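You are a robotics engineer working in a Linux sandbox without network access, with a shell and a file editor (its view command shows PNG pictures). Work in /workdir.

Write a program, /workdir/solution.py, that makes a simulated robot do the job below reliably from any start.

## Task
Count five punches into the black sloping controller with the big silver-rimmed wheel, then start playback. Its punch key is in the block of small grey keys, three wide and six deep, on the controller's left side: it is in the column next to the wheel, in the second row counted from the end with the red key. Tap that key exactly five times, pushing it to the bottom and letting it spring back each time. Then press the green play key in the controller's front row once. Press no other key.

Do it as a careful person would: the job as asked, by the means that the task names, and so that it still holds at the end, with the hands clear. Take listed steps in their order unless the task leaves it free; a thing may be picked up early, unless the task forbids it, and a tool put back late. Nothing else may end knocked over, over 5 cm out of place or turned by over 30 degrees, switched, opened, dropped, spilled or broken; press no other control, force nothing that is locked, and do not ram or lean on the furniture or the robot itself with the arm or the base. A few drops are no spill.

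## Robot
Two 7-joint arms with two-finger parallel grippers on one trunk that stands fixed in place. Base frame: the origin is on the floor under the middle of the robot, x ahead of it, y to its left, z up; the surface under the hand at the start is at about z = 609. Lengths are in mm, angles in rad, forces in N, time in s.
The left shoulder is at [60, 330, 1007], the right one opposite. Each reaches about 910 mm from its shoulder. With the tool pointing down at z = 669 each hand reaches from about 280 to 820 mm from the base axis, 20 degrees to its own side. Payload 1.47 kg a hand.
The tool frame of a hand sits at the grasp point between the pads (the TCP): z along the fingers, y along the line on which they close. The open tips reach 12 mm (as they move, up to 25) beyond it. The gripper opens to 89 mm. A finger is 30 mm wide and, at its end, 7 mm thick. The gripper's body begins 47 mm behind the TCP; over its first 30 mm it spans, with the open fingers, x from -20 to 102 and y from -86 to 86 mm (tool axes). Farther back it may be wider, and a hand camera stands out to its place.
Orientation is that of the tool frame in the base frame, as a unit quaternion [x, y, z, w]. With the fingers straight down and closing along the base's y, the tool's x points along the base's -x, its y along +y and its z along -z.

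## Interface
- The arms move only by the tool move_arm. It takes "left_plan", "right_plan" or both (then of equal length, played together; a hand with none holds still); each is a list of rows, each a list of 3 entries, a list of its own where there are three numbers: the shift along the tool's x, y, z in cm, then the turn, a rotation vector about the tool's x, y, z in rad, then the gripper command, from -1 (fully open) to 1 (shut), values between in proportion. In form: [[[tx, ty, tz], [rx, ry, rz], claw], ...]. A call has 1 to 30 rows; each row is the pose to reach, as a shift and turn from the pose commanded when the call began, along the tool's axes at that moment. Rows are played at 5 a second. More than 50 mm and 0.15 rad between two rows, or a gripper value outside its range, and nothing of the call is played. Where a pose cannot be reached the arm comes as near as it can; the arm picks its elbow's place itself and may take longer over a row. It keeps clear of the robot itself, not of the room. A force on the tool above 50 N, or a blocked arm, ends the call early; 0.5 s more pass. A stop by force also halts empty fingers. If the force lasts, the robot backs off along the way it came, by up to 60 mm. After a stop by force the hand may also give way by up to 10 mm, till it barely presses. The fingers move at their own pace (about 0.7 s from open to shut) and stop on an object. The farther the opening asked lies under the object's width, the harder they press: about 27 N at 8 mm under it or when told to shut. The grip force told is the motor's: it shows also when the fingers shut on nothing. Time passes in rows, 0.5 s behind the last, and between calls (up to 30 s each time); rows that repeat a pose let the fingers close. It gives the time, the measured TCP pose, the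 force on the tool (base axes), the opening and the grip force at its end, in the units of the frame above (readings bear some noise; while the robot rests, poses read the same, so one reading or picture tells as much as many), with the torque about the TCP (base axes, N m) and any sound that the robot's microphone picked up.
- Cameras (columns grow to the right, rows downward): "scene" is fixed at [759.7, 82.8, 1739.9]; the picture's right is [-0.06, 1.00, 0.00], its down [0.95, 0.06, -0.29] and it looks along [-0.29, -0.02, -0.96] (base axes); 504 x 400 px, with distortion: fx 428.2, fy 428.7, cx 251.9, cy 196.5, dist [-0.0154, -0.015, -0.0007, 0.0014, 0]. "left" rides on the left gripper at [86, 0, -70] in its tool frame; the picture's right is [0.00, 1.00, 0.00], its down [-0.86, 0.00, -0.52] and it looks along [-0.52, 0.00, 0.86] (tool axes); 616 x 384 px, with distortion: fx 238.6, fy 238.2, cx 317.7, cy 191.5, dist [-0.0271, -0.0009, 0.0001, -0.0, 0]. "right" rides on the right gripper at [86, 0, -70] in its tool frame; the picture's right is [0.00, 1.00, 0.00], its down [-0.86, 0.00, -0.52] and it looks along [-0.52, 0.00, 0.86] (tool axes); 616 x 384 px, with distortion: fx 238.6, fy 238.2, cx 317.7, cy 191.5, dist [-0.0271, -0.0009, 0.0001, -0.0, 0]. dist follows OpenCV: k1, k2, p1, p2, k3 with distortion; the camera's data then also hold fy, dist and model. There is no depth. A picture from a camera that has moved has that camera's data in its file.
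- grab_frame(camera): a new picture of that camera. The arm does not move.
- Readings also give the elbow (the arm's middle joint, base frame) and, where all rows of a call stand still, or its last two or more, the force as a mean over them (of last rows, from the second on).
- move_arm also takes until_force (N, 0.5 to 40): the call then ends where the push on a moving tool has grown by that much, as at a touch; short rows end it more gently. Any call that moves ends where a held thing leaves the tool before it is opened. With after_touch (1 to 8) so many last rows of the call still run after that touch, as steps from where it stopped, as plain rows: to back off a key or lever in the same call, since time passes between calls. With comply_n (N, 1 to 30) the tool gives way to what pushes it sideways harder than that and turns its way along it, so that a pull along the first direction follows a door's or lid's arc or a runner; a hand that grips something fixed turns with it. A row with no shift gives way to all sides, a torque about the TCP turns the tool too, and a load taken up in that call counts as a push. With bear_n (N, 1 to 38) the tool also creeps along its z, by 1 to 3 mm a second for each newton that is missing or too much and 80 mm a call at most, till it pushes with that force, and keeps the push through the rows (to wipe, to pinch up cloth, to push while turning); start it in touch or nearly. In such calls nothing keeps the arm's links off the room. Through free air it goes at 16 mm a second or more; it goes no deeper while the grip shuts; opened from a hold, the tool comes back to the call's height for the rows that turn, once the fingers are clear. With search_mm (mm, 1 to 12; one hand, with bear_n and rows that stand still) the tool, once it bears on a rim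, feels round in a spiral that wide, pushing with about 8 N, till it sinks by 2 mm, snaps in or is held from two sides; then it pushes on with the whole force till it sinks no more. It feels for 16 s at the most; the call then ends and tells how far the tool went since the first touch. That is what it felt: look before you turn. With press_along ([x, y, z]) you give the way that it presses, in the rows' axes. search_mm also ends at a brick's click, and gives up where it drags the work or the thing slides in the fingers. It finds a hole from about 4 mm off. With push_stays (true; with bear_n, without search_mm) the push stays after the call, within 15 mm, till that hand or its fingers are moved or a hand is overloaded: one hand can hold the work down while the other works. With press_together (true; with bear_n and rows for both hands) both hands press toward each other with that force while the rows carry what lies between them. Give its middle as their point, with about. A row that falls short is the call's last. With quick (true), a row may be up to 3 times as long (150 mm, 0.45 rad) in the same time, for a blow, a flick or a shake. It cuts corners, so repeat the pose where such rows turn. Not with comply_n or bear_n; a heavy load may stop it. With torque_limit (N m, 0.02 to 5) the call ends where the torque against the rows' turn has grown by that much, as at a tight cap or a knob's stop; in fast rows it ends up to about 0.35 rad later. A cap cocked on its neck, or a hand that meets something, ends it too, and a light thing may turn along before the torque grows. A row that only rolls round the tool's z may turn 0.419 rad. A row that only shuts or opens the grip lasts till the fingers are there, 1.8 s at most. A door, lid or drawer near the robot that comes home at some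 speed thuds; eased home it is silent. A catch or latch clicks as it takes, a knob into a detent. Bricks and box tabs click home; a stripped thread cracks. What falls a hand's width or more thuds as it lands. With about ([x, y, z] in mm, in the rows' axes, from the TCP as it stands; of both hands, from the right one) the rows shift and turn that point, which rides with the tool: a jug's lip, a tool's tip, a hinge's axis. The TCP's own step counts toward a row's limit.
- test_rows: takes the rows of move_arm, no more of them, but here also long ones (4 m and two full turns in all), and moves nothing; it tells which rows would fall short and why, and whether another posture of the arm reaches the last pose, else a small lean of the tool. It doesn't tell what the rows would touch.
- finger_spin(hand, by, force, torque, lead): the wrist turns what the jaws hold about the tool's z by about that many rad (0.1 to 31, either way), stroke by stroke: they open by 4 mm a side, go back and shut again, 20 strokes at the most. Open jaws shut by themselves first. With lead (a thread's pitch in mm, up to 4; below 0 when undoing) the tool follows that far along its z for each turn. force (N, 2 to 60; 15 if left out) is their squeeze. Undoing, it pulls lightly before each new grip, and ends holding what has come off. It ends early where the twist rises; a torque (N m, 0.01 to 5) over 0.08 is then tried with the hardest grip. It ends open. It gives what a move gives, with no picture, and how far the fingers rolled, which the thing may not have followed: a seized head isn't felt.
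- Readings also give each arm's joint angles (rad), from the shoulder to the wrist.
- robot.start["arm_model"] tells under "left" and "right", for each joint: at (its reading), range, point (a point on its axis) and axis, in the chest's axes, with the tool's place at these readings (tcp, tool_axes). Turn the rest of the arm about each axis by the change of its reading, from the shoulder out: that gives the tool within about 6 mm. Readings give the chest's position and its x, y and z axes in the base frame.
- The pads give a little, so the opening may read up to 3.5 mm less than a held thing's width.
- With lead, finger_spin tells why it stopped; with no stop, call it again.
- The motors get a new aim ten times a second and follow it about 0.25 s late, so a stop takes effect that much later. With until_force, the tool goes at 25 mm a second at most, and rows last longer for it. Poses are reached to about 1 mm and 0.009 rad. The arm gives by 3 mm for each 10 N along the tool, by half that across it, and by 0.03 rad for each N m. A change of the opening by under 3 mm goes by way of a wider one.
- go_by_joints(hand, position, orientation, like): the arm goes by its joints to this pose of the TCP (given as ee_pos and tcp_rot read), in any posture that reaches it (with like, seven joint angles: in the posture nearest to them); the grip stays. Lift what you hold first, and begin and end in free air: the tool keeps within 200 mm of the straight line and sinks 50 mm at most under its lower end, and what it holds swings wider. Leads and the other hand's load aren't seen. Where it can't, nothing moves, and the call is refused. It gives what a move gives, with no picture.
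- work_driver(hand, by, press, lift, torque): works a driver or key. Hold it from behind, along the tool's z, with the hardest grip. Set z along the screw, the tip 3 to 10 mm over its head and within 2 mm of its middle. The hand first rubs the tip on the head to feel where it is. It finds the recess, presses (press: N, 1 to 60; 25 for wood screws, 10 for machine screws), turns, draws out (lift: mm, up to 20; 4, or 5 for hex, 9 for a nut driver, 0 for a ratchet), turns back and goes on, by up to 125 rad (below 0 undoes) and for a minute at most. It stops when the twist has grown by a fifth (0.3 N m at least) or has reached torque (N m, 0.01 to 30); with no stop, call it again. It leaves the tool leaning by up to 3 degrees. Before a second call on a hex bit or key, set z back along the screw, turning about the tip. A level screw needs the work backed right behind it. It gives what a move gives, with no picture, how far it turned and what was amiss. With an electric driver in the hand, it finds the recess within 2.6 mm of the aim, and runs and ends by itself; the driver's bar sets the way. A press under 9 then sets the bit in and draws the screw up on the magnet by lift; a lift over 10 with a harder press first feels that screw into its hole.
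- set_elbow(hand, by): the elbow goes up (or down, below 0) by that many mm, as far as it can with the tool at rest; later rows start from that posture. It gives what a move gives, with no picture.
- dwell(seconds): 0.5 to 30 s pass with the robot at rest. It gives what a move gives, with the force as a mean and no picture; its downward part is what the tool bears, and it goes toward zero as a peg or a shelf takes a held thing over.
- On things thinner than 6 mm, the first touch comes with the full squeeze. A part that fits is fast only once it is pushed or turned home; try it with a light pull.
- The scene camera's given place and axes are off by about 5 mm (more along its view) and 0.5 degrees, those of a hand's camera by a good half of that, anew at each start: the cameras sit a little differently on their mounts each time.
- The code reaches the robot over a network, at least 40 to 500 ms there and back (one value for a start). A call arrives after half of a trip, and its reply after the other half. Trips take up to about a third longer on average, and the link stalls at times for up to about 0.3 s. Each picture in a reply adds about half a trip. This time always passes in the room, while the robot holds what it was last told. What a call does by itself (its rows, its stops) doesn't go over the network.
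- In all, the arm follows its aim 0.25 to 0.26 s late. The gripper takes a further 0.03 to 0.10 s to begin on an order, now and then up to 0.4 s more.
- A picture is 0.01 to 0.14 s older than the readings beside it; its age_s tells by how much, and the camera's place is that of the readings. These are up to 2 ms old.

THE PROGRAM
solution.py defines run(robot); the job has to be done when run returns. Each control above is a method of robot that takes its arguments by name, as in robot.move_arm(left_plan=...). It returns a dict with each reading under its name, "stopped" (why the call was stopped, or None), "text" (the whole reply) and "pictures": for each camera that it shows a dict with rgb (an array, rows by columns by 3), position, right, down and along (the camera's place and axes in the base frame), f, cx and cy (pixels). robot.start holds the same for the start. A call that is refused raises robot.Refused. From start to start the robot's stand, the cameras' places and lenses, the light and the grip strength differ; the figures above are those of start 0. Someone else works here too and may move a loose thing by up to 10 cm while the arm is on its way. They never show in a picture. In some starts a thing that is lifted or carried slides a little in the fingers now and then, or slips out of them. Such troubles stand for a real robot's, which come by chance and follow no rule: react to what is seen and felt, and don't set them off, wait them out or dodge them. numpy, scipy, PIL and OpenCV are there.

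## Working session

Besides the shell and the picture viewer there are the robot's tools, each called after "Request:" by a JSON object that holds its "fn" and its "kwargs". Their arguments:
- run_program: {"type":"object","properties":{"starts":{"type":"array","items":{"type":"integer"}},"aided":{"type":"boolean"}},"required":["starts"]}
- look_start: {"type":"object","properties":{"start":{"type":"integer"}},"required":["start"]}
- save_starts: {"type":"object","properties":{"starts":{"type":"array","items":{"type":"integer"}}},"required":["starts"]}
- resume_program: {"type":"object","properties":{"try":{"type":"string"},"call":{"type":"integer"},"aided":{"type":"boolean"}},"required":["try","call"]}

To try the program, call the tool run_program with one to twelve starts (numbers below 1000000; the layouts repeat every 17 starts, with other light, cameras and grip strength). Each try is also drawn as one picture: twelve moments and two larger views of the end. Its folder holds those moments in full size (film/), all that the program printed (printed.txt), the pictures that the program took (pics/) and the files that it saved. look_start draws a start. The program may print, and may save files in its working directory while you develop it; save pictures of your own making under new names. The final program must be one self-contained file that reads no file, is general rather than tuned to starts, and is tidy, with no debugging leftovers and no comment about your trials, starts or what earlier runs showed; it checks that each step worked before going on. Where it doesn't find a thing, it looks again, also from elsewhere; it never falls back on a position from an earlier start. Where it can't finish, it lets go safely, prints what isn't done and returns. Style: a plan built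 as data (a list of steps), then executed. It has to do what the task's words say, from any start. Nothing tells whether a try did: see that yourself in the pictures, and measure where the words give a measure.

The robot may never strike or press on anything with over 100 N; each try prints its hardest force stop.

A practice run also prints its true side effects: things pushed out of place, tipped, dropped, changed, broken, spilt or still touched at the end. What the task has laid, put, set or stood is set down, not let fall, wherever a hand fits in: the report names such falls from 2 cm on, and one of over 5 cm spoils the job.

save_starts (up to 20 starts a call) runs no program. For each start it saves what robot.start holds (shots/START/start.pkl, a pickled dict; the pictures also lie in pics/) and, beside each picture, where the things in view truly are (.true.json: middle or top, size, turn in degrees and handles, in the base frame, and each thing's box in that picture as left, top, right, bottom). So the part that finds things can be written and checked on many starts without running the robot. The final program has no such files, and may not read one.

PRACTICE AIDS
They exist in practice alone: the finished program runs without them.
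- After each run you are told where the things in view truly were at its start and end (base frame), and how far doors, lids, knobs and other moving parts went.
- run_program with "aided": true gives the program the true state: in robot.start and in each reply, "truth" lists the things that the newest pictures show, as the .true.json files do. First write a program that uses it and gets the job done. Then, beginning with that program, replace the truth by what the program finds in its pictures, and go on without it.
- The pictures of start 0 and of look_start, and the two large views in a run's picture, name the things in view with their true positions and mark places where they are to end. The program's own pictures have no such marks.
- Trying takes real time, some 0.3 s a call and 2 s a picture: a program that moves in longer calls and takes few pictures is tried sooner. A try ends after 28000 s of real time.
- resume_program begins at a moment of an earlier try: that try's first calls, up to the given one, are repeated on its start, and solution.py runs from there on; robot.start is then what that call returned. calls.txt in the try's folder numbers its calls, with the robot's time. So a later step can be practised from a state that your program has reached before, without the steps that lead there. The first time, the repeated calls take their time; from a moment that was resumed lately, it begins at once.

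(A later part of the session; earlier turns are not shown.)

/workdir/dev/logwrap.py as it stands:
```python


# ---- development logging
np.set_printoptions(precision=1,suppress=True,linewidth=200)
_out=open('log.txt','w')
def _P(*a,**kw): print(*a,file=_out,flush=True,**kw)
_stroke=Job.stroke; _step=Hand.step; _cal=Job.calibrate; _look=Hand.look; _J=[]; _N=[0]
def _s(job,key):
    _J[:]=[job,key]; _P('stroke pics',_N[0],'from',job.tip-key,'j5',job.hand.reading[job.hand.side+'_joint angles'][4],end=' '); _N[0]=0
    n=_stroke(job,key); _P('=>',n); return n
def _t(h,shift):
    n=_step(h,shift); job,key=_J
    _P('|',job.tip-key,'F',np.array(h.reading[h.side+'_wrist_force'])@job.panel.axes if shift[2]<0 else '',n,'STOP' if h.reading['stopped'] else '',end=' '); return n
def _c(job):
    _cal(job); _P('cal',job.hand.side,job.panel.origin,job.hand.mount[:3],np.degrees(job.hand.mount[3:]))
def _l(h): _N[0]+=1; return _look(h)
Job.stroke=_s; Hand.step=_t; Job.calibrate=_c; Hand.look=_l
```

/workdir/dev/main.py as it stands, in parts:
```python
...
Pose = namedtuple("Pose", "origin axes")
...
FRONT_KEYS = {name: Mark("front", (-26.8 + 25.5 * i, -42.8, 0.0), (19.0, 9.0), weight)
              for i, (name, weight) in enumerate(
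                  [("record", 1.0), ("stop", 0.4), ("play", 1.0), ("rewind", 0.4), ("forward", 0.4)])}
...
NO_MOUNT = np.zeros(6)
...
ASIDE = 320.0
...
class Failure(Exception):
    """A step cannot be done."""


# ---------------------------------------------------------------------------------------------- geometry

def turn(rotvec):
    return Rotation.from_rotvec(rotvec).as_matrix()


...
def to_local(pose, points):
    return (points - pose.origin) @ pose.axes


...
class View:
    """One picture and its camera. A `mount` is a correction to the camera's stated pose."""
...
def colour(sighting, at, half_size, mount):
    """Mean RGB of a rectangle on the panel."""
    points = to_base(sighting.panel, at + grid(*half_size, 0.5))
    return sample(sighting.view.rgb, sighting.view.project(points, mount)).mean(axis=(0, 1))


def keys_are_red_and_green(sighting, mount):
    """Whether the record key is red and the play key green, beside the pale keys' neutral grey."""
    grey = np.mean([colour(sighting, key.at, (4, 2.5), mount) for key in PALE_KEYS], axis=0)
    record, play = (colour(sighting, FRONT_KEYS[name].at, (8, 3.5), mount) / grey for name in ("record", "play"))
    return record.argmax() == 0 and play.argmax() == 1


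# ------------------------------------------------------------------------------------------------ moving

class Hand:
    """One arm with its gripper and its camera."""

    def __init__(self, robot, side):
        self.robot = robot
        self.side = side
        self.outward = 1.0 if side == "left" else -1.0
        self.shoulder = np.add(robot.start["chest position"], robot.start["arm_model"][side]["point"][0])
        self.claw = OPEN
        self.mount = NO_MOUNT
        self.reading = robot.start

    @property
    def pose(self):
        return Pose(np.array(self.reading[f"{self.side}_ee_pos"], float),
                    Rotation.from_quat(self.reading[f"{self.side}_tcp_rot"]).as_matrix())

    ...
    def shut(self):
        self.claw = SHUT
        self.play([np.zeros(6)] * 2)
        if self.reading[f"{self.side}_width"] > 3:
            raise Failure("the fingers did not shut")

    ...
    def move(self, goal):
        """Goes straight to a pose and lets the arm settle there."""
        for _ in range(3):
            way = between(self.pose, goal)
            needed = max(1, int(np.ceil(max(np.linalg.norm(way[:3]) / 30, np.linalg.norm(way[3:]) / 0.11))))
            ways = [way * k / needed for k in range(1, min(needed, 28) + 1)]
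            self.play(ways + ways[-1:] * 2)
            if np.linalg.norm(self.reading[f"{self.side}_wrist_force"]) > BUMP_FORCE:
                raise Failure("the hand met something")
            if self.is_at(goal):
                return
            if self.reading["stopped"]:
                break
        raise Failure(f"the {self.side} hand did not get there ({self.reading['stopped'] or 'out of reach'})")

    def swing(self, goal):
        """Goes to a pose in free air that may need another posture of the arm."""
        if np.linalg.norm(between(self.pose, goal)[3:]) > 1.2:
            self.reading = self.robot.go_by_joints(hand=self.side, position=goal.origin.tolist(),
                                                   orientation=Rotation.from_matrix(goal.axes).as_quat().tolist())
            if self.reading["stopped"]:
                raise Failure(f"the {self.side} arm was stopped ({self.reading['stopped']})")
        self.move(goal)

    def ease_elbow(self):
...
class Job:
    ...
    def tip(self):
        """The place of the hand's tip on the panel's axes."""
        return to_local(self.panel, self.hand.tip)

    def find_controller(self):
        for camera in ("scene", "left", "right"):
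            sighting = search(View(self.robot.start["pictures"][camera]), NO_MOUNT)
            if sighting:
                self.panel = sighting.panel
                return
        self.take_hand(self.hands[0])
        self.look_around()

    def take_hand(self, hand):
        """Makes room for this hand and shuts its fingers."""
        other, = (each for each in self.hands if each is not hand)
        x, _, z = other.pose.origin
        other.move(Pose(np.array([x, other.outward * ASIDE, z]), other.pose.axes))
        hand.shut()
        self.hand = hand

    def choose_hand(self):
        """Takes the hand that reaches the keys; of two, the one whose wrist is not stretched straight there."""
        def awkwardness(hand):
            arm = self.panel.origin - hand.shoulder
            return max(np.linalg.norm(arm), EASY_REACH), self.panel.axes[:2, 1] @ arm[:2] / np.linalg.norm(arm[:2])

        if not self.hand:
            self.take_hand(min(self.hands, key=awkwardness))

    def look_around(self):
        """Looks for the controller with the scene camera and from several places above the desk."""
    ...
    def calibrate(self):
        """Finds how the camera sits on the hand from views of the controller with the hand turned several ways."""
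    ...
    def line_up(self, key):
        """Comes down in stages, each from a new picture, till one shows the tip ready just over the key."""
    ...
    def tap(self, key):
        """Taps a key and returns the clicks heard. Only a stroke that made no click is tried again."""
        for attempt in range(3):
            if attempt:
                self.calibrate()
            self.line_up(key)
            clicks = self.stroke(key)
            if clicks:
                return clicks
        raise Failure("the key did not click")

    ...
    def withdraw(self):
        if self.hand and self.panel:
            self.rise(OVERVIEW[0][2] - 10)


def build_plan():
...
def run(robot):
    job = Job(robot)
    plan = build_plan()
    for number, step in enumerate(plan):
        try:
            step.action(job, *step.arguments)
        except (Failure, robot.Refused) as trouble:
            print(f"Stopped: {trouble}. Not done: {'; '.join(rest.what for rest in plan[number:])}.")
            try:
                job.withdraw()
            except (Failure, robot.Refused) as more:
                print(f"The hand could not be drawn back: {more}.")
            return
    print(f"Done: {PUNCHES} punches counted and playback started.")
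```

```bash
cd /workdir; cp dev/main.py dev/main_v2.py; python - <<'EOF'
s=open('dev/main.py').read()
def rep(a,b):
    global s
    assert s.count(a)==1,(s.count(a),a)
    s=s.replace(a,b)
rep('''    """A step cannot be done."""
''','''    """A step cannot be done."""


class OutOfReach(Failure):
    """The hand cannot get to a pose."""
''')
rep('''        self.reading = robot.start

''','''        self.reading = robot.start
        x, _, z = self.pose.origin
        self.parking = Pose(np.array([x, self.outward * ASIDE, z]), self.pose.axes)

''')
rep('''            if self.reading["stopped"]:
                break
        raise Failure(f"the {self.side} hand did not get there ({self.reading['stopped'] or 'out of reach'})")
''','''            if self.reading["stopped"]:
                raise Failure(f"the {self.side} arm was stopped ({self.reading['stopped']})")
        raise OutOfReach(f"the {self.side} hand does not reach far enough")
''')
rep('''            self.reading = self.robot.go_by_joints(hand=self.side, position=goal.origin.tolist(),
                                                   orientation=Rotation.from_matrix(goal.axes).as_quat().tolist())
''','''            try:
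                self.reading = self.robot.go_by_joints(hand=self.side, position=goal.origin.tolist(),
                                                       orientation=Rotation.from_matrix(goal.axes).as_quat().tolist())
            except self.robot.Refused as refusal:
                raise OutOfReach(f"the {self.side} arm refused to go ({refusal})") from None
''')
rep('''        return to_local(self.panel, self.hand.tip)

''','''        return to_local(self.panel, self.hand.tip)

    @property
    def idle_hand(self):
        return next(hand for hand in self.hands if hand is not self.hand)

    def perform(self, step):
        """Does a step of the plan. Where the hand falls short, it regroups and tries again."""
        for attempt in range(4):
            try:
                if attempt:
                    self.regroup()
                return step.action(self, *step.arguments)
            except OutOfReach:
                if attempt == 3 or not self.panel:
                    raise

    def regroup(self):
        """Looks for the controller afresh; if it still stands where the hand fell short, takes the other hand."""
        expected = self.panel.origin
        self.withdraw()
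        self.look_around()
        if np.linalg.norm(self.panel.origin - expected) < 30:
            self.take_hand(self.idle_hand)

''')
rep('''        """Makes room for this hand and shuts its fingers."""
        other, = (each for each in self.hands if each is not hand)
        x, _, z = other.pose.origin
        other.move(Pose(np.array([x, other.outward * ASIDE, z]), other.pose.axes))
        hand.shut()
        self.hand = hand
''','''        """Makes room for this hand and shuts its fingers."""
        self.hand = hand
        self.idle_hand.swing(self.idle_hand.parking)
        hand.shut()
''')
rep('''        if not self.hand:
            self.take_hand(min(self.hands, key=awkwardness))
''','''        self.take_hand(min(self.hands, key=awkwardness))
''')
rep('''            if attempt:
                self.calibrate()
            self.line_up(key)
''','''            if attempt or self.hand.mount is NO_MOUNT:
                self.calibrate()
            self.line_up(key)
''')
rep('''            step.action(job, *step.arguments)
''','''            job.perform(step)
''')
open('dev/main.py','w').write(s)
EOF
cat > dev/exp23.py <<'EOF'

# ---- practice: corrupt the belief, as if the controller had been moved
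_rg=Job.regroup
def _r(job): _P('regroup from',job.hand.side); _rg(job); _P('  now',job.hand.side,job.panel.origin)
Job.regroup=_r
def run(robot):
    seed=int(abs(robot.start['left_ee_pos'][0]*1000+robot.start['left_ee_pos'][2]*10))%100000
    rng=np.random.default_rng(seed)
    job=Job(robot); plan=build_plan()
    def corrupt(dmax,amax):
        a=rng.uniform(0,2*np.pi); d=rng.uniform(0.6,1)*dmax; t=np.radians(rng.uniform(-amax,amax))
        job.panel=Pose(job.panel.origin+d*np.array([np.cos(a),np.sin(a),0]),turn([0,0,t])@job.panel.axes)
        _P('corrupt %.0f %.0f %.0f'%(d,np.degrees(a),np.degrees(t)))
    for n,step in enumerate(plan):
        try: job.perform(step)
        except (Failure,robot.Refused) as e:
            print('FAILED',step.what,e); job.withdraw(); return
        if n==0: corrupt(100,25)
        if n==2: corrupt(100,20)
        if n==4: corrupt(30,10)
        if n==7: corrupt(100,20)
    print('ok',job.punches)
EOF
cat dev/main.py dev/logwrap.py dev/exp23.py > solution.py
```

```text
(no output)
```

Request:
{"fn": "run_program", "kwargs": {"starts": [9,11], "aided": true}}

```text
start 9: the program ran to its end; ended at 92 s after 74 calls; force stops 0; side effects: none; picture: runs/036_start9/film.png
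truly, at the start (base frame, mm): play key middle [781.0, -9.0, 847.0], slid to -0.0 (shut 0.0, open 2.0)
truly, at the end (base frame, mm): punch key middle [814.0, 25.0, 861.0], slid to -0.0 (shut 0.0, open 2.0); play key middle [782.0, -9.0, 847.0], slid to -0.0 (shut 0.0, open 2.0); stop key middle [775.0, 16.0, 847.0], slid to -0.0 (shut 0.0, open 2.0); rewind key middle [789.0, -33.0, 847.0], slid to -0.0 (shut 0.0, open 2.0); record key middle [768.0, 40.0, 847.0], slid to -0.0 (shut 0.0, open 2.0); controller shift key middle [800.0, 21.0, 856.0], slid to -0.0 (shut 0.0, open 2.0); forward key middle [796.0, -58.0, 847.0], slid to -0.0 (shut 0.0, open 2.0); replace key middle [795.0, 37.0, 856.0], slid to -0.0 (shut 0.0, open 2.0); drop key middle [791.0, 52.0, 856.0], slid to -0.0 (shut 0.0, open 2.0); jog wheel middle [837.0, -21.0, 870.0], turned to -0.0 degrees (shut 0.0, open 360.0); nudge key middle [810.0, 41.0, 861.0], slid to -0.0 (shut 0.0, open 2.0); trim key middle [805.0, 56.0, 861.0], slid to -0.0 (shut 0.0, open 2.0); touch key middle [829.0, 30.0, 867.0], slid to -0.0 (shut 0.0, open 2.0); write key middle [824.0, 45.0, 867.0], slid to -0.0 (shut 0.0, open 2.0); read key middle [820.0, 60.0, 867.0], slid to -0.0 (shut 0.0, open 2.0); solo key middle [843.0, 34.0, 872.0], slid to -0.0 (shut 0.0, open 2.0)
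truly, parts that move: play key slides from 0 (shut) to 2 (open) mm: -0 at the start, -0 to 1.5 on the way, -0 at the end; rewind key slides from 0 (shut) to 2 (open) mm: -0 at the start, -0 to -0 on the way, -0 at the end; stop key slides from 0 (shut) to 2 (open) mm: -0 at the start, -0 to -0 on the way, -0 at the end; forward key slides from 0 (shut) to 2 (open) mm: -0 at the start, -0 to -0 on the way, -0 at the end; record key slides from 0 (shut) to 2 (open) mm: -0 at the start, -0 to -0 on the way, -0 at the end; ctrl key slides from 0 (shut) to 2 (open) mm: -0 at the start, -0 to -0 on the way, -0 at the end; shift key slides from 0 (shut) to 2 (open) mm: -0 at the start, -0 to -0 on the way, -0 at the end; caps key slides from 0 (shut) to 2 (open) mm: -0 at the start, -0 to -0 on the way, -0 at the end
ok 5

start 11: the program ran to its end; ended at 91 s after 73 calls; force stops 0; side effects: none; picture: runs/036_start11/film.png
truly, at the start (base frame, mm): punch key middle [763.0, -25.0, 861.0], slid to -0.0 (shut 0.0, open 2.0); play key middle [731.0, -59.0, 847.0], slid to -0.0 (shut 0.0, open 2.0); alt key middle [620.0, -209.0, 789.0], slid to -0.0 (shut 0.0, open 2.0); meta key middle [621.0, -183.0, 789.0], slid to -0.0 (shut 0.0, open 2.0); space key middle [620.0, -280.0, 789.0], slid to -0.0 (shut 0.0, open 2.0); ctrl key middle [621.0, -157.0, 789.0], slid to -0.0 (shut 0.0, open 2.0); letter x key middle [640.0, -215.0, 791.0], slid to -0.0 (shut 0.0, open 2.0); letter c key middle [640.0, -234.0, 791.0], slid to -0.0 (shut 0.0, open 2.0); letter z key middle [641.0, -196.0, 791.0], slid to -0.0 (shut 0.0, open 2.0); letter v key middle [640.0, -253.0, 791.0], slid to -0.0 (shut 0.0, open 2.0); letter b key middle [640.0, -271.0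, 791.0], slid to -0.0 (shut 0.0, open 2.0); shift key middle [641.0, -165.0, 791.0], slid to -0.0 (shut 0.0, open 2.0); letter n key middle [640.0, -290.0, 791.0], slid to -0.0 (shut 0.0, open 2.0); letter d key middle [658.0, -225.0, 793.0], slid to -0.0 (shut 0.0, open 2.0); letter m key middle [639.0, -309.0, 791.0], slid to -0.0 (shut 0.0, open 2.0); letter s key middle [659.0, -206.0, 793.0], slid to -0.0 (shut 0.0, open 2.0)
truly, at the end (base frame, mm): punch key middle [764.0, -25.0, 861.0], slid to -0.0 (shut 0.0, open 2.0); play key middle [732.0, -59.0, 847.0], slid to -0.0 (shut 0.0, open 2.0); stop key middle [725.0, -34.0, 847.0], slid to -0.0 (shut 0.0, open 2.0); rewind key middle [739.0, -83.0, 847.0], slid to -0.0 (shut 0.0, open 2.0); record key middle [718.0, -10.0, 847.0], slid to -0.0 (shut 0.0, open 2.0); controller shift key middle [750.0, -29.0, 856.0], slid to -0.0 (shut 0.0, open 2.0); forward key middle [746.0, -108.0, 847.0], slid to -0.0 (shut 0.0, open 2.0); replace key middle [745.0, -13.0, 856.0], slid to -0.0 (shut 0.0, open 2.0); drop key middle [741.0, 2.0, 856.0], slid to -0.0 (shut 0.0, open 2.0); jog wheel middle [787.0, -71.0, 870.0], turned to -0.0 degrees (shut 0.0, open 360.0); nudge key middle [760.0, -9.0, 861.0], slid to -0.0 (shut 0.0, open 2.0); trim key middle [755.0, 6.0, 861.0], slid to -0.0 (shut 0.0, open 2.0); touch key middle [779.0, -20.0, 867.0], slid to -0.0 (shut 0.0, open 2.0); write key middle [774.0, -5.0, 867.0], slid to -0.0 (shut 0.0, open 2.0); read key middle [770.0, 10.0, 867.0], slid to -0.0 (shut 0.0, open 2.0); solo key middle [793.0, -16.0, 872.0], slid to -0.0 (shut 0.0, open 2.0)
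truly, parts that move: punch key slides from 0 (shut) to 2 (open) mm: -0 at the start, -0 to 1.5 on the way, -0 at the end; play key slides from 0 (shut) to 2 (open) mm: -0 at the start, -0 to 1.5 on the way, -0 at the end; alt key slides from 0 (shut) to 2 (open) mm: -0 at the start, -0 to -0 on the way, -0 at the end; meta key slides from 0 (shut) to 2 (open) mm: -0 at the start, -0 to -0 on the way, -0 at the end; space key slides from 0 (shut) to 2 (open) mm: -0 at the start, -0 to -0 on the way, -0 at the end; ctrl key slides from 0 (shut) to 2 (open) mm: -0 at the start, -0 to -0 on the way, -0 at the end; letter x key slides from 0 (shut) to 2 (open) mm: -0 at the start, -0 to -0 on the way, -0 at the end; letter c key slides from 0 (shut) to 2 (open) mm: -0 at the start, -0 to -0 on the way, -0 at the end
ok 5
```

```bash
cd /workdir; for d in runs/036_*; do echo == $d; cut -c1-130 $d/log.txt; done
```

```text
== runs/036_start11
corrupt 87 280 23
regroup from left
  now left [765.1 -20.8 858.2]
cal left [762.7 -24.  862. ] [ 1.2 -0.6 -3.3] [-0.1  0.2 -0. ]
corrupt 95 194 -17
stroke pics 11 from [-1.   0.1  4.3] j5 0.103 | [ 0.3  0.8 -1.2] F [-1.8 -1.1  4.9] 1  | [ 3.8  5.8 14.9] F  0  => 1
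stroke pics 2 from [ 0.9 -0.1  4.5] j5 0.12 | [ 0.7  0.1 -2. ] F [-2.2 -0.5  5.6] 1  | [ 5.4  4.2 15.5] F  0  => 1
corrupt 27 156 5
stroke pics 5 from [-0.1 -0.2  4.4] j5 0.129 | [ 0.   0.4 -1.6] F [-1.  -1.1  4.3] 1  | [ 3.8  4.9 16.1] F  0  => 1
stroke pics 2 from [-0.1 -0.5  3.6] j5 0.105 | [ 1.5  0.2 -1.3] F [-0.5 -0.7  5.1] 1  | [ 5.4  5.1 13.3] F  0  => 1
stroke pics 3 from [0.8 0.  4.4] j5 0.119 | [ 1.6 -0.2 -1.4] F [-1.2 -1.1  5.8] 1  | [ 6.8  3.6 15.2] F  0  => 1
corrupt 72 264 -14
stroke pics 4 from [0.2 0.8 3.4] j5 0.101 | [ 1.2  1.2 -0.9] F [-1.5  0.3  4.6] 1  | [ 6.2  4.5 13.2] F  0  => 1
== runs/036_start9
corrupt 68 168 17
cal left [812.9  25.2 862.2] [-1.6  2.   1.8] [-0.   0.2 -0.2]
corrupt 78 23 10
stroke pics 10 from [-0.1 -0.2  3.8] j5 -0.112 | [ 0.2  1.4 -1.7] F [-1.9 -2.5  5.5] 1  | [ 3.8  6.2 12.4] F  0  => 1
stroke pics 3 from [-0.2 -0.4  4.1] j5 -0.112 | [ 1.3  0.9 -1.5] F [-1.9 -1.7  4.4] 1  | [ 4.3  5.2 16. ] F  0  => 1
corrupt 19 160 8
stroke pics 6 from [-0.5 -0.   4.5] j5 -0.112 | [ 1.3  1.  -1.7] F [-1.  -0.6  4.4] 1  | [ 5.2  4.8 15. ] F  0  => 1
stroke pics 5 from [0.8 0.4 3.4] j5 -0.108 | [ 0.5  0.7 -1.5] F [-0.5 -1.3  3.5] 1  | [ 4.9  5.4 14.9] F  0  => 1
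stroke pics 2 from [-0.6  0.6  3.5] j5 -0.106 | [ 0.8  1.1 -1.5] F [-0.5 -0.6  4.9] 1  | [ 5.5  4.4 13.8] F  0  => 1
corrupt 67 317 11
stroke pics 4 from [-0.1  0.   4.5] j5 -0.115 | [ 0.4  0.6 -1. ] F [-1.  -2.9  6. ] 1  | [ 5.8  4.6 15.4] F  0  => 1
```

```bash
cd /workdir; cat > dev/exp24.py <<'EOF'

# ---- practice: force the fallbacks
_rg=Job.regroup; _search=search; _lu=Job.line_up; _F=[7]; _O=[]
def _r(job): _P('regroup from',job.hand.side); _rg(job); _P('  now',job.hand.side,job.panel.origin)
def search(view,mount):
    s=_search(view,mount); _P('search',view.rgb.shape,None if s is None else s.panel.origin,'blinded' if _F[0]>0 else '')
    _F[0]-=1
    return None if _F[0]>=0 else s
def _line(job,key):
    _lu(job,key)
    if job.punches in (1,3) and job.punches not in _O:
        _O.append(job.punches); _F[0]=4 if job.punches==3 else 0; raise OutOfReach('forced')
Job.regroup=_r; Job.line_up=_line
EOF
cat dev/main.py dev/logwrap.py dev/exp24.py > solution.py
```

```text
(no output)
```

Request:
{"fn": "run_program", "kwargs": {"starts": [12,13,14], "aided": true}}

```text
start 12: the program ran to its end; ended at 185 s after 131 calls; force stops 0; side effects: none; picture: runs/037_start12/film.png
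truly, at the start (base frame, mm): punch key middle [814.0, 25.0, 861.0], slid to -0.0 (shut 0.0, open 2.0); play key middle [781.0, -9.0, 847.0], slid to -0.0 (shut 0.0, open 2.0); alt key middle [671.0, -159.0, 789.0], slid to -0.0 (shut 0.0, open 2.0); meta key middle [671.0, -133.0, 789.0], slid to -0.0 (shut 0.0, open 2.0); ctrl key middle [671.0, -107.0, 789.0], slid to -0.0 (shut 0.0, open 2.0); space key middle [670.0, -230.0, 789.0], slid to -0.0 (shut 0.0, open 2.0); letter x key middle [690.0, -165.0, 791.0], slid to -0.0 (shut 0.0, open 2.0); letter c key middle [690.0, -184.0, 791.0], slid to -0.0 (shut 0.0, open 2.0); letter z key middle [691.0, -146.0, 791.0], slid to -0.0 (shut 0.0, open 2.0); letter v key middle [690.0, -203.0, 791.0], slid to -0.0 (shut 0.0, open 2.0); shift key middle [691.0, -115.0, 791.0], slid to -0.0 (shut 0.0, open 2.0); letter b key middle [690.0, -221.0, 791.0], slid to -0.0 (shut 0.0, open 2.0); letter n key middle [690.0, -240.0, 791.0], slid to -0.0 (shut 0.0, open 2.0); trackpad middle [685.0, 199.0, 784.0], turned -87.0 degrees; letter m key middle [689.0, -259.0, 791.0], slid to -0.0 (shut 0.0, open 2.0); alt key middle [669.0, -300.0, 789.0], slid to -0.0 (shut 0.0, open 2.0)
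truly, at the end (base frame, mm): punch key middle [814.0, 26.0, 861.0], slid to -0.0 (shut 0.0, open 2.0); play key middle [782.0, -9.0, 847.0], slid to -0.0 (shut 0.0, open 2.0); stop key middle [775.0, 16.0, 847.0], slid to -0.0 (shut 0.0, open 2.0); rewind key middle [789.0, -33.0, 847.0], slid to -0.0 (shut 0.0, open 2.0); record key middle [768.0, 40.0, 847.0], slid to -0.0 (shut 0.0, open 2.0); controller shift key middle [800.0, 21.0, 856.0], slid to -0.0 (shut 0.0, open 2.0); forward key middle [796.0, -58.0, 847.0], slid to -0.0 (shut 0.0, open 2.0); replace key middle [795.0, 37.0, 856.0], slid to -0.0 (shut 0.0, open 2.0); drop key middle [791.0, 52.0, 856.0], slid to -0.0 (shut 0.0, open 2.0); nudge key middle [810.0, 41.0, 861.0], slid to -0.0 (shut 0.0, open 2.0); jog wheel middle [837.0, -21.0, 870.0], turned to -0.0 degrees (shut 0.0, open 360.0); trim key middle [805.0, 56.0, 861.0], slid to -0.0 (shut 0.0, open 2.0); touch key middle [829.0, 30.0, 867.0], slid to -0.0 (shut 0.0, open 2.0); write key middle [824.0, 45.0, 867.0], slid to -0.0 (shut 0.0, open 2.0); read key middle [820.0, 61.0, 867.0], slid to -0.0 (shut 0.0, open 2.0); solo key middle [843.0, 34.0, 872.0], slid to -0.0 (shut 0.0, open 2.0)
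truly, parts that move: punch key slides from 0 (shut) to 2 (open) mm: -0 at the start, -0 to 1.5 on the way, -0 at the end; play key slides from 0 (shut) to 2 (open) mm: -0 at the start, -0 to 1.5 on the way, -0 at the end; alt key slides from 0 (shut) to 2 (open) mm: -0 at the start, -0 to -0 on the way, -0 at the end; meta key slides from 0 (shut) to 2 (open) mm: -0 at the start, -0 to -0 on the way, -0 at the end; ctrl key slides from 0 (shut) to 2 (open) mm: -0 at the start, -0 to -0 on the way, -0 at the end; space key slides from 0 (shut) to 2 (open) mm: -0 at the start, -0 to -0 on the way, -0 at the end; letter x key slides from 0 (shut) to 2 (open) mm: -0 at the start, -0 to -0 on the way, -0 at the end; letter c key slides from 0 (shut) to 2 (open) mm: -0 at the start, -0 to -0 on the way, -0 at the end
Done: 5 punches counted and playback started.

start 13: the program ran to its end; ended at 224 s after 139 calls; force stops 0; side effects: none; picture: runs/037_start13/film.png
truly, at the start (base frame, mm): play key middle [731.0, -9.0, 847.0], slid to -0.0 (shut 0.0, open 2.0); trackpad middle [635.0, 199.0, 784.0], turned -87.0 degrees; record key middle [717.0, 40.0, 847.0], slid to -0.0 (shut 0.0, open 2.0); c two piano key middle [488.0, 153.0, 670.0], turned to -0.0 degrees (shut 0.0, open 3.0); c sharp two piano key middle [523.0, 141.0, 678.0], turned to -0.0 degrees (shut 0.0, open 3.0); d two piano key middle [487.0, 128.0, 670.0], turned to -0.0 degrees (shut 0.0, open 3.0); d sharp two piano key middle [523.0, 114.0, 678.0], turned to -0.0 degrees (shut 0.0, open 3.0); e two piano key middle [488.0, 102.0, 670.0], turned to -0.0 degrees (shut 0.0, open 3.0); stop key middle [724.0, 16.0, 847.0], slid to -0.0 (shut 0.0, open 2.0); synth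 power switch middle [613.0, 210.0, 702.0], turned to 14.0 degrees (shut -14.0, open 14.0); f two piano key middle [487.0, 83.0, 670.0], turned to -0.0 degrees (shut 0.0, open 3.0); f sharp two piano key middle [523.0, 71.0, 678.0], turned to -0.0 degrees (shut 0.0, open 3.0); g two piano key middle [486.0, 58.0, 670.0], turned to -0.0 degrees (shut 0.0, open 3.0); g sharp two piano key middle [523.0, 45.0, 678.0], turned to -0.0 degrees (shut 0.0, open 3.0); synth volume slider middle [623.0, 81.0, 705.0], slid to 33.6 (shut 0.0, open 42.0); pitch wheel middle [616.0, 151.0, 685.0], turned to 0.0 degrees (shut -35.0, open 35.0)
truly, at the end (base frame, mm): punch key middle [764.0, 26.0, 861.0], slid to -0.0 (shut 0.0, open 2.0); play key middle [732.0, -9.0, 847.0], slid to -0.0 (shut 0.0, open 2.0); stop key middle [725.0, 16.0, 847.0], slid to -0.0 (shut 0.0, open 2.0); rewind key middle [739.0, -33.0, 847.0], slid to -0.0 (shut 0.0, open 2.0); record key middle [718.0, 40.0, 847.0], slid to -0.0 (shut 0.0, open 2.0); controller shift key middle [750.0, 21.0, 856.0], slid to -0.0 (shut 0.0, open 2.0); forward key middle [746.0, -58.0, 847.0], slid to -0.0 (shut 0.0, open 2.0); replace key middle [745.0, 37.0, 856.0], slid to -0.0 (shut 0.0, open 2.0); drop key middle [741.0, 52.0, 856.0], slid to -0.0 (shut 0.0, open 2.0); jog wheel middle [787.0, -21.0, 870.0], turned to -0.0 degrees (shut 0.0, open 360.0); nudge key middle [760.0, 41.0, 861.0], slid to -0.0 (shut 0.0, open 2.0); trim key middle [755.0, 56.0, 861.0], slid to -0.0 (shut 0.0, open 2.0); touch key middle [779.0, 30.0, 867.0], slid to -0.0 (shut 0.0, open 2.0); write key middle [774.0, 45.0, 867.0], slid to -0.0 (shut 0.0, open 2.0); read key middle [770.0, 61.0, 867.0], slid to -0.0 (shut 0.0, open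 2.0); solo key middle [793.0, 34.0, 872.0], slid to -0.0 (shut 0.0, open 2.0)
truly, parts that move: play key slides from 0 (shut) to 2 (open) mm: -0 at the start, -0 to 1.5 on the way, -0 at the end; record key slides from 0 (shut) to 2 (open) mm: -0 at the start, -0 to -0 on the way, -0 at the end; c two piano key turns from 0 (shut) to 3 (open) degrees: -0 at the start, -0 to -0 on the way, -0 at the end; c sharp two piano key turns from 0 (shut) to 3 (open) degrees: -0 at the start, -0 to -0 on the way, -0 at the end; d two piano key turns from 0 (shut) to 3 (open) degrees: -0 at the start, -0 to -0 on the way, -0 at the end; d sharp two piano key turns from 0 (shut) to 3 (open) degrees: -0 at the start, -0 to -0 on the way, -0 at the end; e two piano key turns from 0 (shut) to 3 (open) degrees: -0 at the start, -0 to -0 on the way, -0 at the end; stop key slides from 0 (shut) to 2 (open) mm: -0 at the start, -0 to -0 on the way, -0 at the end
Done: 5 punches counted and playback started.

start 14: the program ran to its end; ended at 176 s after 135 calls; force stops 0; side effects: none; picture: runs/037_start14/film.png
truly, at the start (base frame, mm): punch key middle [763.0, -25.0, 861.0], slid to -0.0 (shut 0.0, open 2.0); play key middle [731.0, -59.0, 847.0], slid to -0.0 (shut 0.0, open 2.0); alt key middle [620.0, -209.0, 789.0], slid to -0.0 (shut 0.0, open 2.0); meta key middle [621.0, -183.0, 789.0], slid to -0.0 (shut 0.0, open 2.0); space key middle [620.0, -280.0, 789.0], slid to -0.0 (shut 0.0, open 2.0); ctrl key middle [621.0, -157.0, 789.0], slid to -0.0 (shut 0.0, open 2.0); trackpad middle [635.0, 149.0, 784.0], turned -87.0 degrees; letter x key middle [640.0, -215.0, 791.0], slid to -0.0 (shut 0.0, open 2.0); letter c key middle [640.0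, -234.0, 791.0], slid to -0.0 (shut 0.0, open 2.0); letter z key middle [641.0, -196.0, 791.0], slid to -0.0 (shut 0.0, open 2.0); letter v key middle [640.0, -253.0, 791.0], slid to -0.0 (shut 0.0, open 2.0); letter b key middle [640.0, -271.0, 791.0], slid to -0.0 (shut 0.0, open 2.0); shift key middle [641.0, -165.0, 791.0], slid to -0.0 (shut 0.0, open 2.0); letter n key middle [640.0, -290.0, 791.0], slid to -0.0 (shut 0.0, open 2.0); letter m key middle [639.0, -309.0, 791.0], slid to -0.0 (shut 0.0, open 2.0); letter d key middle [658.0, -225.0, 793.0], slid to -0.0 (shut 0.0, open 2.0)
truly, at the end (base frame, mm): punch key middle [764.0, -24.0, 861.0], slid to -0.0 (shut 0.0, open 2.0); play key middle [732.0, -59.0, 847.0], slid to -0.0 (shut 0.0, open 2.0); stop key middle [725.0, -34.0, 847.0], slid to -0.0 (shut 0.0, open 2.0); rewind key middle [739.0, -83.0, 847.0], slid to -0.0 (shut 0.0, open 2.0); record key middle [718.0, -10.0, 847.0], slid to -0.0 (shut 0.0, open 2.0); controller shift key middle [750.0, -29.0, 856.0], slid to -0.0 (shut 0.0, open 2.0); forward key middle [746.0, -108.0, 847.0], slid to -0.0 (shut 0.0, open 2.0); replace key middle [745.0, -13.0, 856.0], slid to -0.0 (shut 0.0, open 2.0); drop key middle [741.0, 2.0, 856.0], slid to -0.0 (shut 0.0, open 2.0); jog wheel middle [787.0, -71.0, 870.0], turned to -0.0 degrees (shut 0.0, open 360.0); nudge key middle [760.0, -9.0, 861.0], slid to -0.0 (shut 0.0, open 2.0); trim key middle [755.0, 6.0, 861.0], slid to -0.0 (shut 0.0, open 2.0); touch key middle [779.0, -20.0, 867.0], slid to -0.0 (shut 0.0, open 2.0); write key middle [774.0, -5.0, 867.0], slid to -0.0 (shut 0.0, open 2.0); read key middle [770.0, 10.0, 867.0], slid to -0.0 (shut 0.0, open 2.0); solo key middle [793.0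, -16.0, 872.0], slid to -0.0 (shut 0.0, open 2.0)
truly, parts that move: punch key slides from 0 (shut) to 2 (open) mm: -0 at the start, -0 to 1.5 on the way, -0 at the end; play key slides from 0 (shut) to 2 (open) mm: -0 at the start, -0 to 1.5 on the way, -0 at the end; alt key slides from 0 (shut) to 2 (open) mm: -0 at the start, -0 to -0 on the way, -0 at the end; meta key slides from 0 (shut) to 2 (open) mm: -0 at the start, -0 to -0 on the way, -0 at the end; space key slides from 0 (shut) to 2 (open) mm: -0 at the start, -0 to -0 on the way, -0 at the end; ctrl key slides from 0 (shut) to 2 (open) mm: -0 at the start, -0 to -0 on the way, -0 at the end; letter x key slides from 0 (shut) to 2 (open) mm: -0 at the start, -0 to -0 on the way, -0 at the end; letter c key slides from 0 (shut) to 2 (open) mm: -0 at the start, -0 to -0 on the way, -0 at the end
Done: 5 punches counted and playback started.
```

```bash
cd /workdir; for d in runs/037_*; do echo == $d; cut -c1-130 $d/log.txt; done
```

```text
== runs/037_start12
search (400, 504, 3) [804.6  26.7 859. ] blinded
search (384, 616, 3) None blinded
search (384, 616, 3) [817.7  28.6 857.5] blinded
search (384, 616, 3) [812.   22.7 865.2] blinded
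search (400, 504, 3) [804.7  26.8 860.2] blinded
search (384, 616, 3) [810.7  23.  865.8] blinded
search (400, 504, 3) [804.7  26.8 860.1] blinded
search (384, 616, 3) [811.8  22.  865.7] 
cal left [812.9  25.8 862.3] [-2.6 -1.8  3. ] [-0.3 -0.1 -0.2]
stroke pics 12 from [-0.1 -0.1  4. ] j5 0.148 | [-0.2  0.8 -1.8] F [-0.1 -1.1  3.5] 1  | [ 4.   5.1 15.4] F  0  => 1
regroup from left
search (384, 616, 3) [813.6  26.2 861.4] 
  now right [813.6  26.2 861.4]
cal right [812.5  25.  862.1] [-3.8 -0.4 -4.6] [0.1 0.2 0.1]
stroke pics 13 from [-0.5  0.3  4.3] j5 0.293 | [-0.   0.8 -1.5] F [-0.1 -1.1  4.5] 1  | [-0.8  7.  15.8] F  0  => 1
stroke pics 2 from [-0.6  0.4  4.6] j5 0.281 | [-2.1  0.7 -1.3] F [ 0.2 -1.8  5.1] 1  | [-2.6  6.  14.9] F  0  => 1
regroup from right
search (384, 616, 3) [813.3  25.7 861.6] blinded
search (400, 504, 3) [805.   26.8 859.4] blinded
search (384, 616, 3) [812.2  24.7 862.9] blinded
search (400, 504, 3) [805.1  27.  859. ] blinded
search (384, 616, 3) [813.8  25.5 861.2] 
  now left [813.8  25.5 861.2]
stroke pics 10 from [0.1 0.7 3.7] j5 -0.03 | [ 1.2  1.4 -1.8] F [-0.5 -1.1  2.9] 1  | [ 4.1  7.5 15.1] F  0  => 1
stroke pics 3 from [-0.7  0.6  3.8] j5 -0.061 | [ 0.1  0.4 -1.6] F [-0.8 -0.1  3.2] 1  | [ 2.2  6.4 14.8] F  0  => 1
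stroke pics 5 from [-1.2 -0.8  3.8] j5 -0.073 | [ 0.   0.4 -1.4] F [-2.1 -2.4  6. ] 1  | [ 4.7  4.7 13.3] F  0  => 1
== runs/037_start13
search (400, 504, 3) [762.   25.  861.2] blinded
search (384, 616, 3) None blinded
search (384, 616, 3) [765.   27.4 863.5] blinded
search (384, 616, 3) [763.1  27.1 860.5] blinded
search (400, 504, 3) [762.1  25.3 863. ] blinded
search (384, 616, 3) [763.1  27.5 860.2] blinded
search (400, 504, 3) [762.1  25.3 862.9] blinded
search (384, 616, 3) [763.   26.4 861.8] 
cal left [762.8  25.6 862.2] [-0.6  0.1 -1.2] [0.  0.3 0.1]
stroke pics 12 from [0.4 0.3 4.5] j5 -0.056 | [ 0.2  0.9 -1.4] F [-1.  -0.6  5.4] 1  | [ 4.1  6.4 15.3] F  0  => 1
regroup from left
search (384, 616, 3) [763.1  25.3 861.8] 
  now right [763.1  25.3 861.8]
cal right [764.   26.4 862. ] [-0.7 -3.8  2.9] [-0.2  0.1  0.2]
stroke pics 16 from [1.2 0.4 3.8] j5 -1.592 | [-0.   1.3 -1.6] F [ 0.5 -0.4  5. ] 1  | [-0.4  7.2 13.9] F  0  => 1
stroke pics 2 from [0. 0. 4.] j5 -1.602 | [-1.3  0.9 -1.8] F [ 0.6 -2.6  6. ] 1  | [-2.   7.8 15.6] F  0  => 1
regroup from right
search (384, 616, 3) [763.7  26.4 861.8] blinded
search (400, 504, 3) [762.4  25.2 861.3] blinded
search (384, 616, 3) [763.4  25.9 862.2] blinded
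search (400, 504, 3) [762.6  25.4 861.1] blinded
search (384, 616, 3) [764.4  26.3 861.5] 
  now left [764.4  26.3 861.5]
stroke pics 11 from [ 0.7 -0.7  4. ] j5 0.649 | [ 1.3 -1.  -1.5] F [-0.2 -2.9  6.5] 1  | [ 5.6  3.2 14.1] F  0  => 1
stroke pics 3 from [0.1 0.7 4.5] j5 0.654 | [-0.3  0.9 -2. ] F [-1.6 -0.3  5. ] 1  | [ 3.3  4.4 14. ] F  0  => 1
stroke pics 4 from [0.2 1.1 4.2] j5 0.183 | [ 1.1  1.6 -1.3] F [-2.1 -0.8  7. ] 1  | [ 4.3  6.3 12.8] F  0  => 1
== runs/037_start14
search (400, 504, 3) [761.6 -23.2 869.6] blinded
search (384, 616, 3) None blinded
search (384, 616, 3) None blinded
search (384, 616, 3) [762.2 -28.2 863.3] blinded
search (400, 504, 3) [761.8 -22.8 872.1] blinded
search (384, 616, 3) [760.8 -27.9 864.3] blinded
search (400, 504, 3) [761.8 -22.8 872.2] blinded
search (384, 616, 3) [762.3 -28.5 863.6] 
cal left [762.9 -24.6 862. ] [-2.3  0.7  1.6] [ 0.1 -0.1 -0.4]
stroke pics 12 from [0.5 0.3 4.2] j5 0.225 | [ 1.2 -0.2 -1.9] F [-1.6 -1.7  5.8] 1  | [ 6.   4.9 14.8] F  0  => 1
regroup from left
search (384, 616, 3) [763.6 -24.6 861.9] 
  now right [763.6 -24.6 861.9]
cal right [762.4 -25.2 862. ] [ 0.3 -1.5 -4.7] [-0.  -0.1 -0.2]
stroke pics 15 from [0.  0.2 3.8] j5 0.525 | [-0.   0.4 -1.9] F [-0.4 -1.9  2.7] 1  | [-1.   7.3 14.9] F  0  => 1
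stroke pics 2 from [-0.1 -0.3  3.6] j5 0.52 | [-0.5  0.9 -1.9] F [-0.2  0.8  2.8] 1  | [-0.7  7.3 15. ] F  0  => 1
regroup from right
search (384, 616, 3) [762.4 -25.  861.3] blinded
search (400, 504, 3) [761.9 -23.  870.7] blinded
search (384, 616, 3) [760.9 -25.8 862.2] blinded
search (400, 504, 3) [762.1 -22.9 870.9] blinded
search (384, 616, 3) [763.1 -24.7 861.4] 
  now left [763.1 -24.7 861.4]
stroke pics 10 from [0.5 0.5 4. ] j5 0.541 | [ 0.7  1.4 -1.8] F [-1.5 -2.2  6.3] 1  | [ 4.8  6.  15.2] F  0  => 1
stroke pics 3 from [-0.2 -0.6  3.8] j5 0.552 | [ 0.7 -0.3 -1.5] F [-1.5 -0.7  4.5] 1  | [ 5.9  3.6 15.3] F  0  => 1
stroke pics 4 from [ 0.1 -0.9  4.4] j5 0.009 | [ 0.7  0.7 -0.9] F [-1.6 -0.8  6.1] 1  | [ 5.4  4.6 14.8] F  0  => 1
```

```bash
cd /workdir; ls runs/033_start2/pics | head; python -c "
import json;print(json.load(open([__import__('glob').glob('runs/033_start2/pics/*left.json')][0][0])))"; ls runs | wc -l; ls shots | wc -l
```

```text
000_left.json
000_left.png
000_right.json
000_right.png
000_scene.json
000_scene.png
007_left.json
007_left.png
009_left.json
009_left.png
{'position': [666.1, -80.3, 1095.4], 'right': [0.279, -0.9603, -0.0014], 'down': [-0.9162, -0.2657, -0.3], 'along': [0.2877, 0.085, -0.9539], 'f': 238.6, 'cx': 317.7, 'cy': 191.5, 'fy': 238.2, 'dist': [-0.0271, -0.0009, 0.0001, -0.0, 0], 'model': 'radial', 'age_s': 0.047}
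75
17
```

View /workdir/runs/037_start13/film.png

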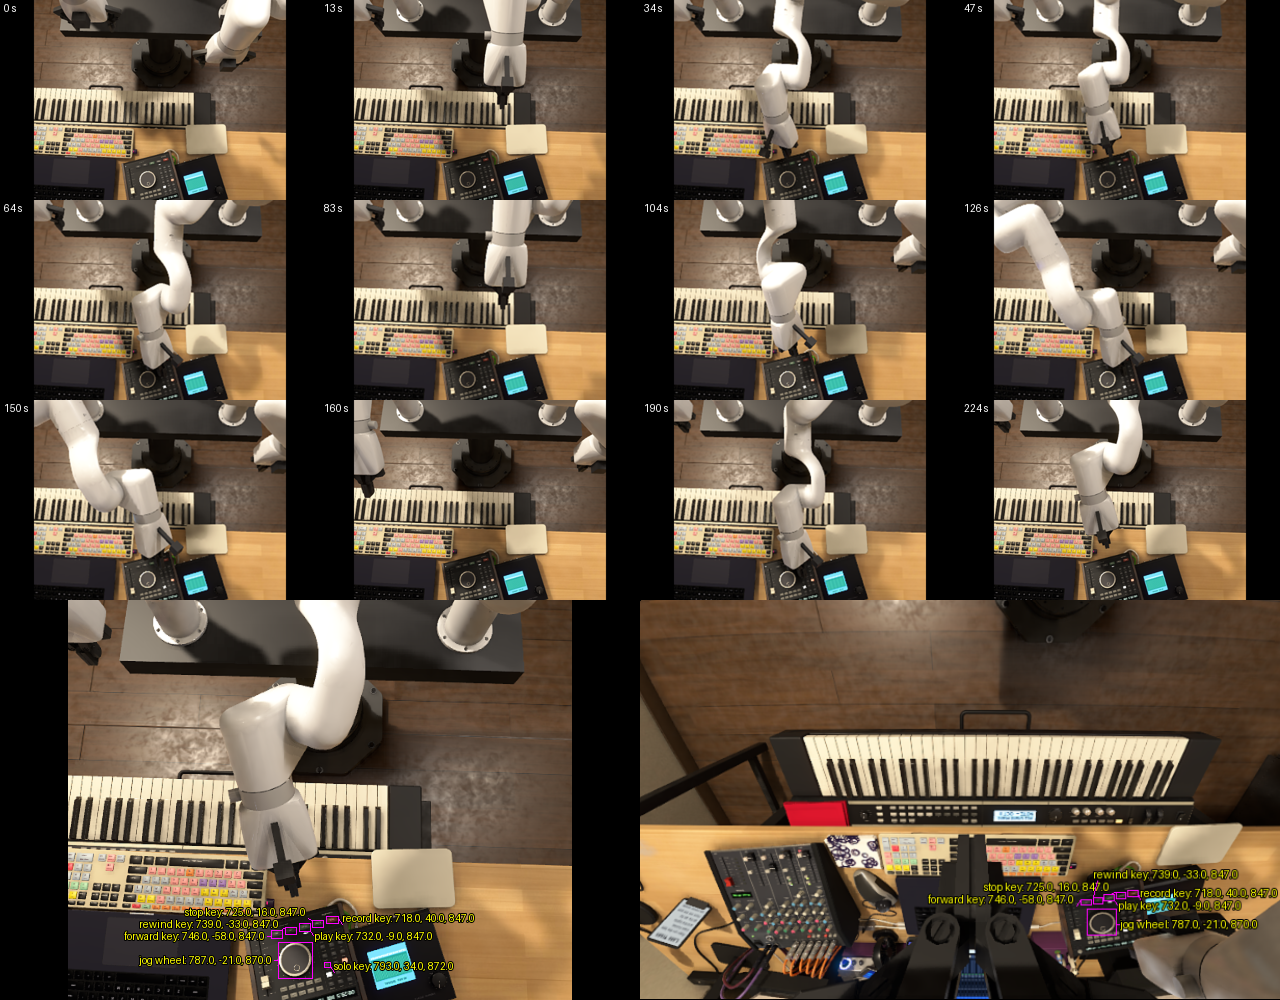

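```bash
cd /workdir; cat > dev/an_colour.py <<'EOF'
import sys,glob,json,numpy as np
from PIL import Image
sys.path.insert(0,'dev'); import main as M
np.set_printoptions(precision=2,suppress=True,linewidth=200)
def load(p):
    d=json.load(open(p[:-4]+'.json')); d['rgb']=np.array(Image.open(p).convert('RGB')); return M.View(d,True)
for pat in sys.argv[1:]:
  for d in sorted(glob.glob('runs/%s_*'%pat)):
    ps=[p for p in sorted(glob.glob(d+'/pics/*_left.png')) if '/000_' not in p]
    out=[]
    for p in (ps[0],ps[-1]):
        s=M.search(load(p),M.NO_MOUNT)
        if not s: out.append(None); continue
        m=M.NO_MOUNT
        grey=np.mean([M.colour(s,k.at,(4,2.5),m) for k in M.PALE_KEYS],axis=0)
        rec,pl=(M.colour(s,M.FRONT_KEYS[n].at,(8,3.5),m)/grey for n in('record','play'))
        lamp=M.colour(s,M.PLAY_LAMP,(3,.5),m).max()/M.colour(s,M.PLAY_KEY,(8,3.5),m).max()
        out.append('n%d red %.2f green %.2f lamp %.2f'%(len(s.found),rec[0]/rec[1:].max(),pl[1]/pl[[0,2]].max(),lamp))
    print(d,'| first:',out[0],'| last:',out[1])
EOF
python dev/an_colour.py 033 034 035 036 037 2>&1 | tail -30
```

```text
runs/033_start2 | first: n34 red 1.61 green 1.08 lamp 0.39 | last: n34 red 1.54 green 1.08 lamp 2.44
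runs/033_start3 | first: n34 red 1.65 green 1.09 lamp 0.41 | last: n34 red 1.58 green 1.08 lamp 3.10
runs/033_start7 | first: n34 red 1.49 green 1.07 lamp 0.43 | last: n34 red 1.62 green 1.08 lamp 2.29
runs/034_start0 | first: n34 red 1.53 green 1.08 lamp 0.39 | last: n30 red 1.66 green 0.97 lamp 1.04
runs/034_start1 | first: n34 red 1.55 green 1.09 lamp 0.47 | last: n30 red 1.66 green 0.94 lamp 1.09
runs/034_start4 | first: n34 red 1.55 green 1.10 lamp 0.46 | last: n31 red 1.69 green 0.93 lamp 0.99
runs/034_start5 | first: n34 red 1.63 green 1.09 lamp 0.45 | last: n30 red 1.67 green 0.94 lamp 1.04
runs/034_start6 | first: n34 red 1.58 green 1.08 lamp 0.43 | last: n30 red 1.67 green 0.95 lamp 1.06
runs/034_start8 | first: n34 red 1.63 green 1.09 lamp 0.47 | last: n30 red 1.71 green 0.94 lamp 1.11
Traceback (most recent call last):
  File "/workdir/dev/an_colour.py", line 11, in <module>
    for p in (ps[0],ps[-1]):
              ~~^^^
IndexError: list index out of range
```

```bash
cd /workdir; cat > dev/an_colour2.py <<'EOF'
import sys,glob,json,numpy as np
from PIL import Image
sys.path.insert(0,'dev'); import main as M
np.set_printoptions(precision=2,suppress=True,linewidth=200)
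def load(p):
    d=json.load(open(p[:-4]+'.json')); d['rgb']=np.array(Image.open(p).convert('RGB')); return M.View(d,True)
seen=set()
for d in sorted(glob.glob('runs/*'),reverse=True):
    st=d.split('start')[-1]
    if st in seen: continue
    ps=[p for p in sorted(glob.glob(d+'/pics/*_left.png')) if '/000_' not in p]
    if not ps: continue
    s=M.search(load(ps[0]),M.NO_MOUNT)
    if not s or len(s.found)<32: continue
    seen.add(st); m=M.NO_MOUNT
    grey=np.mean([M.colour(s,k.at,(4,2.5),m) for k in M.PALE_KEYS],axis=0)
    c=[M.colour(s,k.at,(8,3.5),m)/grey for k in M.FRONT_KEYS.values()]
    print(d,'grey',grey.round(),'rec',c[0],'play',c[2],'G/R',np.array([x[1]/x[0] for x in c]))
EOF
python dev/an_colour2.py
```

```text
runs/037_start14 grey [82. 77. 64.] rec [0.96 0.59 0.57] play [0.62 0.74 0.66] G/R [0.62 0.99 1.19 0.99 0.99]
runs/037_start13 grey [90. 83. 70.] rec [1.02 0.64 0.63] play [0.69 0.8  0.73] G/R [0.63 1.   1.17 0.99 1.  ]
runs/037_start12 grey [106. 100.  88.] rec [0.96 0.6  0.57] play [0.68 0.81 0.74] G/R [0.63 1.   1.18 1.   1.  ]
runs/036_start9 grey [110. 100.  84.] rec [0.9  0.59 0.58] play [0.62 0.74 0.68] G/R [0.65 1.   1.19 1.01 1.01]
runs/036_start11 grey [70. 69. 60.] rec [1.03 0.62 0.57] play [0.64 0.77 0.69] G/R [0.6  1.01 1.2  1.   1.  ]
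runs/034_start8 grey [83. 74. 61.] rec [1.13 0.69 0.67] play [0.76 0.92 0.84] G/R [0.61 1.01 1.21 0.99 1.  ]
runs/034_start6 grey [91. 86. 71.] rec [0.9  0.57 0.56] play [0.62 0.73 0.68] G/R [0.63 1.   1.19 1.01 1.01]
runs/034_start5 grey [121. 109.  88.] rec [0.94 0.58 0.57] play [0.66 0.79 0.73] G/R [0.61 1.01 1.21 1.01 1.  ]
runs/034_start4 grey [112. 100.  82.] rec [0.86 0.55 0.54] play [0.57 0.67 0.61] G/R [0.65 0.99 1.18 0.99 0.99]
runs/034_start1 grey [92. 80. 62.] rec [1.29 0.84 0.82] play [0.78 0.94 0.87] G/R [0.65 1.   1.21 1.   0.99]
runs/034_start0 grey [106. 102.  88.] rec [1.04 0.68 0.67] play [0.7  0.83 0.77] G/R [0.65 1.01 1.2  1.01 1.01]
runs/033_start7 grey [114. 107.  92.] rec [1.11 0.75 0.75] play [0.78 0.92 0.86] G/R [0.67 1.02 1.19 1.01 1.01]
runs/033_start3 grey [101.  95.  82.] rec [0.85 0.52 0.51] play [0.59 0.7  0.64] G/R [0.61 1.01 1.2  1.01 1.01]
runs/033_start2 grey [101.  97.  80.] rec [0.84 0.52 0.51] play [0.64 0.76 0.7 ] G/R [0.62 1.   1.2  1.01 1.01]
```

```bash
cd /workdir; python - <<'EOF'
s=open('dev/main.py').read()
a=s.index('def keys_are_red_and_green'); b=s.index('# ------------------------------------------------------------------------------------------------ moving')
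s=s[:a]+'''def keys_are_red_and_green(sighting, mount):
    """Whether, of the front keys, the record key is the reddest and the play key the greenest."""
    def greenness(name):
        red, green, _ = colour(sighting, FRONT_KEYS[name].at, (8, 3.5), mount)
        return green / max(red, 1.0)

    ranked = sorted(FRONT_KEYS, key=greenness)
    return ranked[0] == "record" and ranked[-1] == "play"


'''+s[b:]
open('dev/main.py','w').write(s)
EOF
cp dev/main.py solution.py; python -m pyflakes solution.py 2>&1 | head; awk 'length>120' solution.py; wc -l solution.py; grep -n -i "truth\|open(\|import" solution.py; md5sum solution.py
```

```text
python3.13: No module named pyflakes
620 solution.py
7:from collections import namedtuple
9:import cv2
10:import numpy as np
11:from scipy.optimize import least_squares
12:from scipy.spatial.transform import Rotation
caf301c82dc7d319d0364856c0437441  solution.py
```

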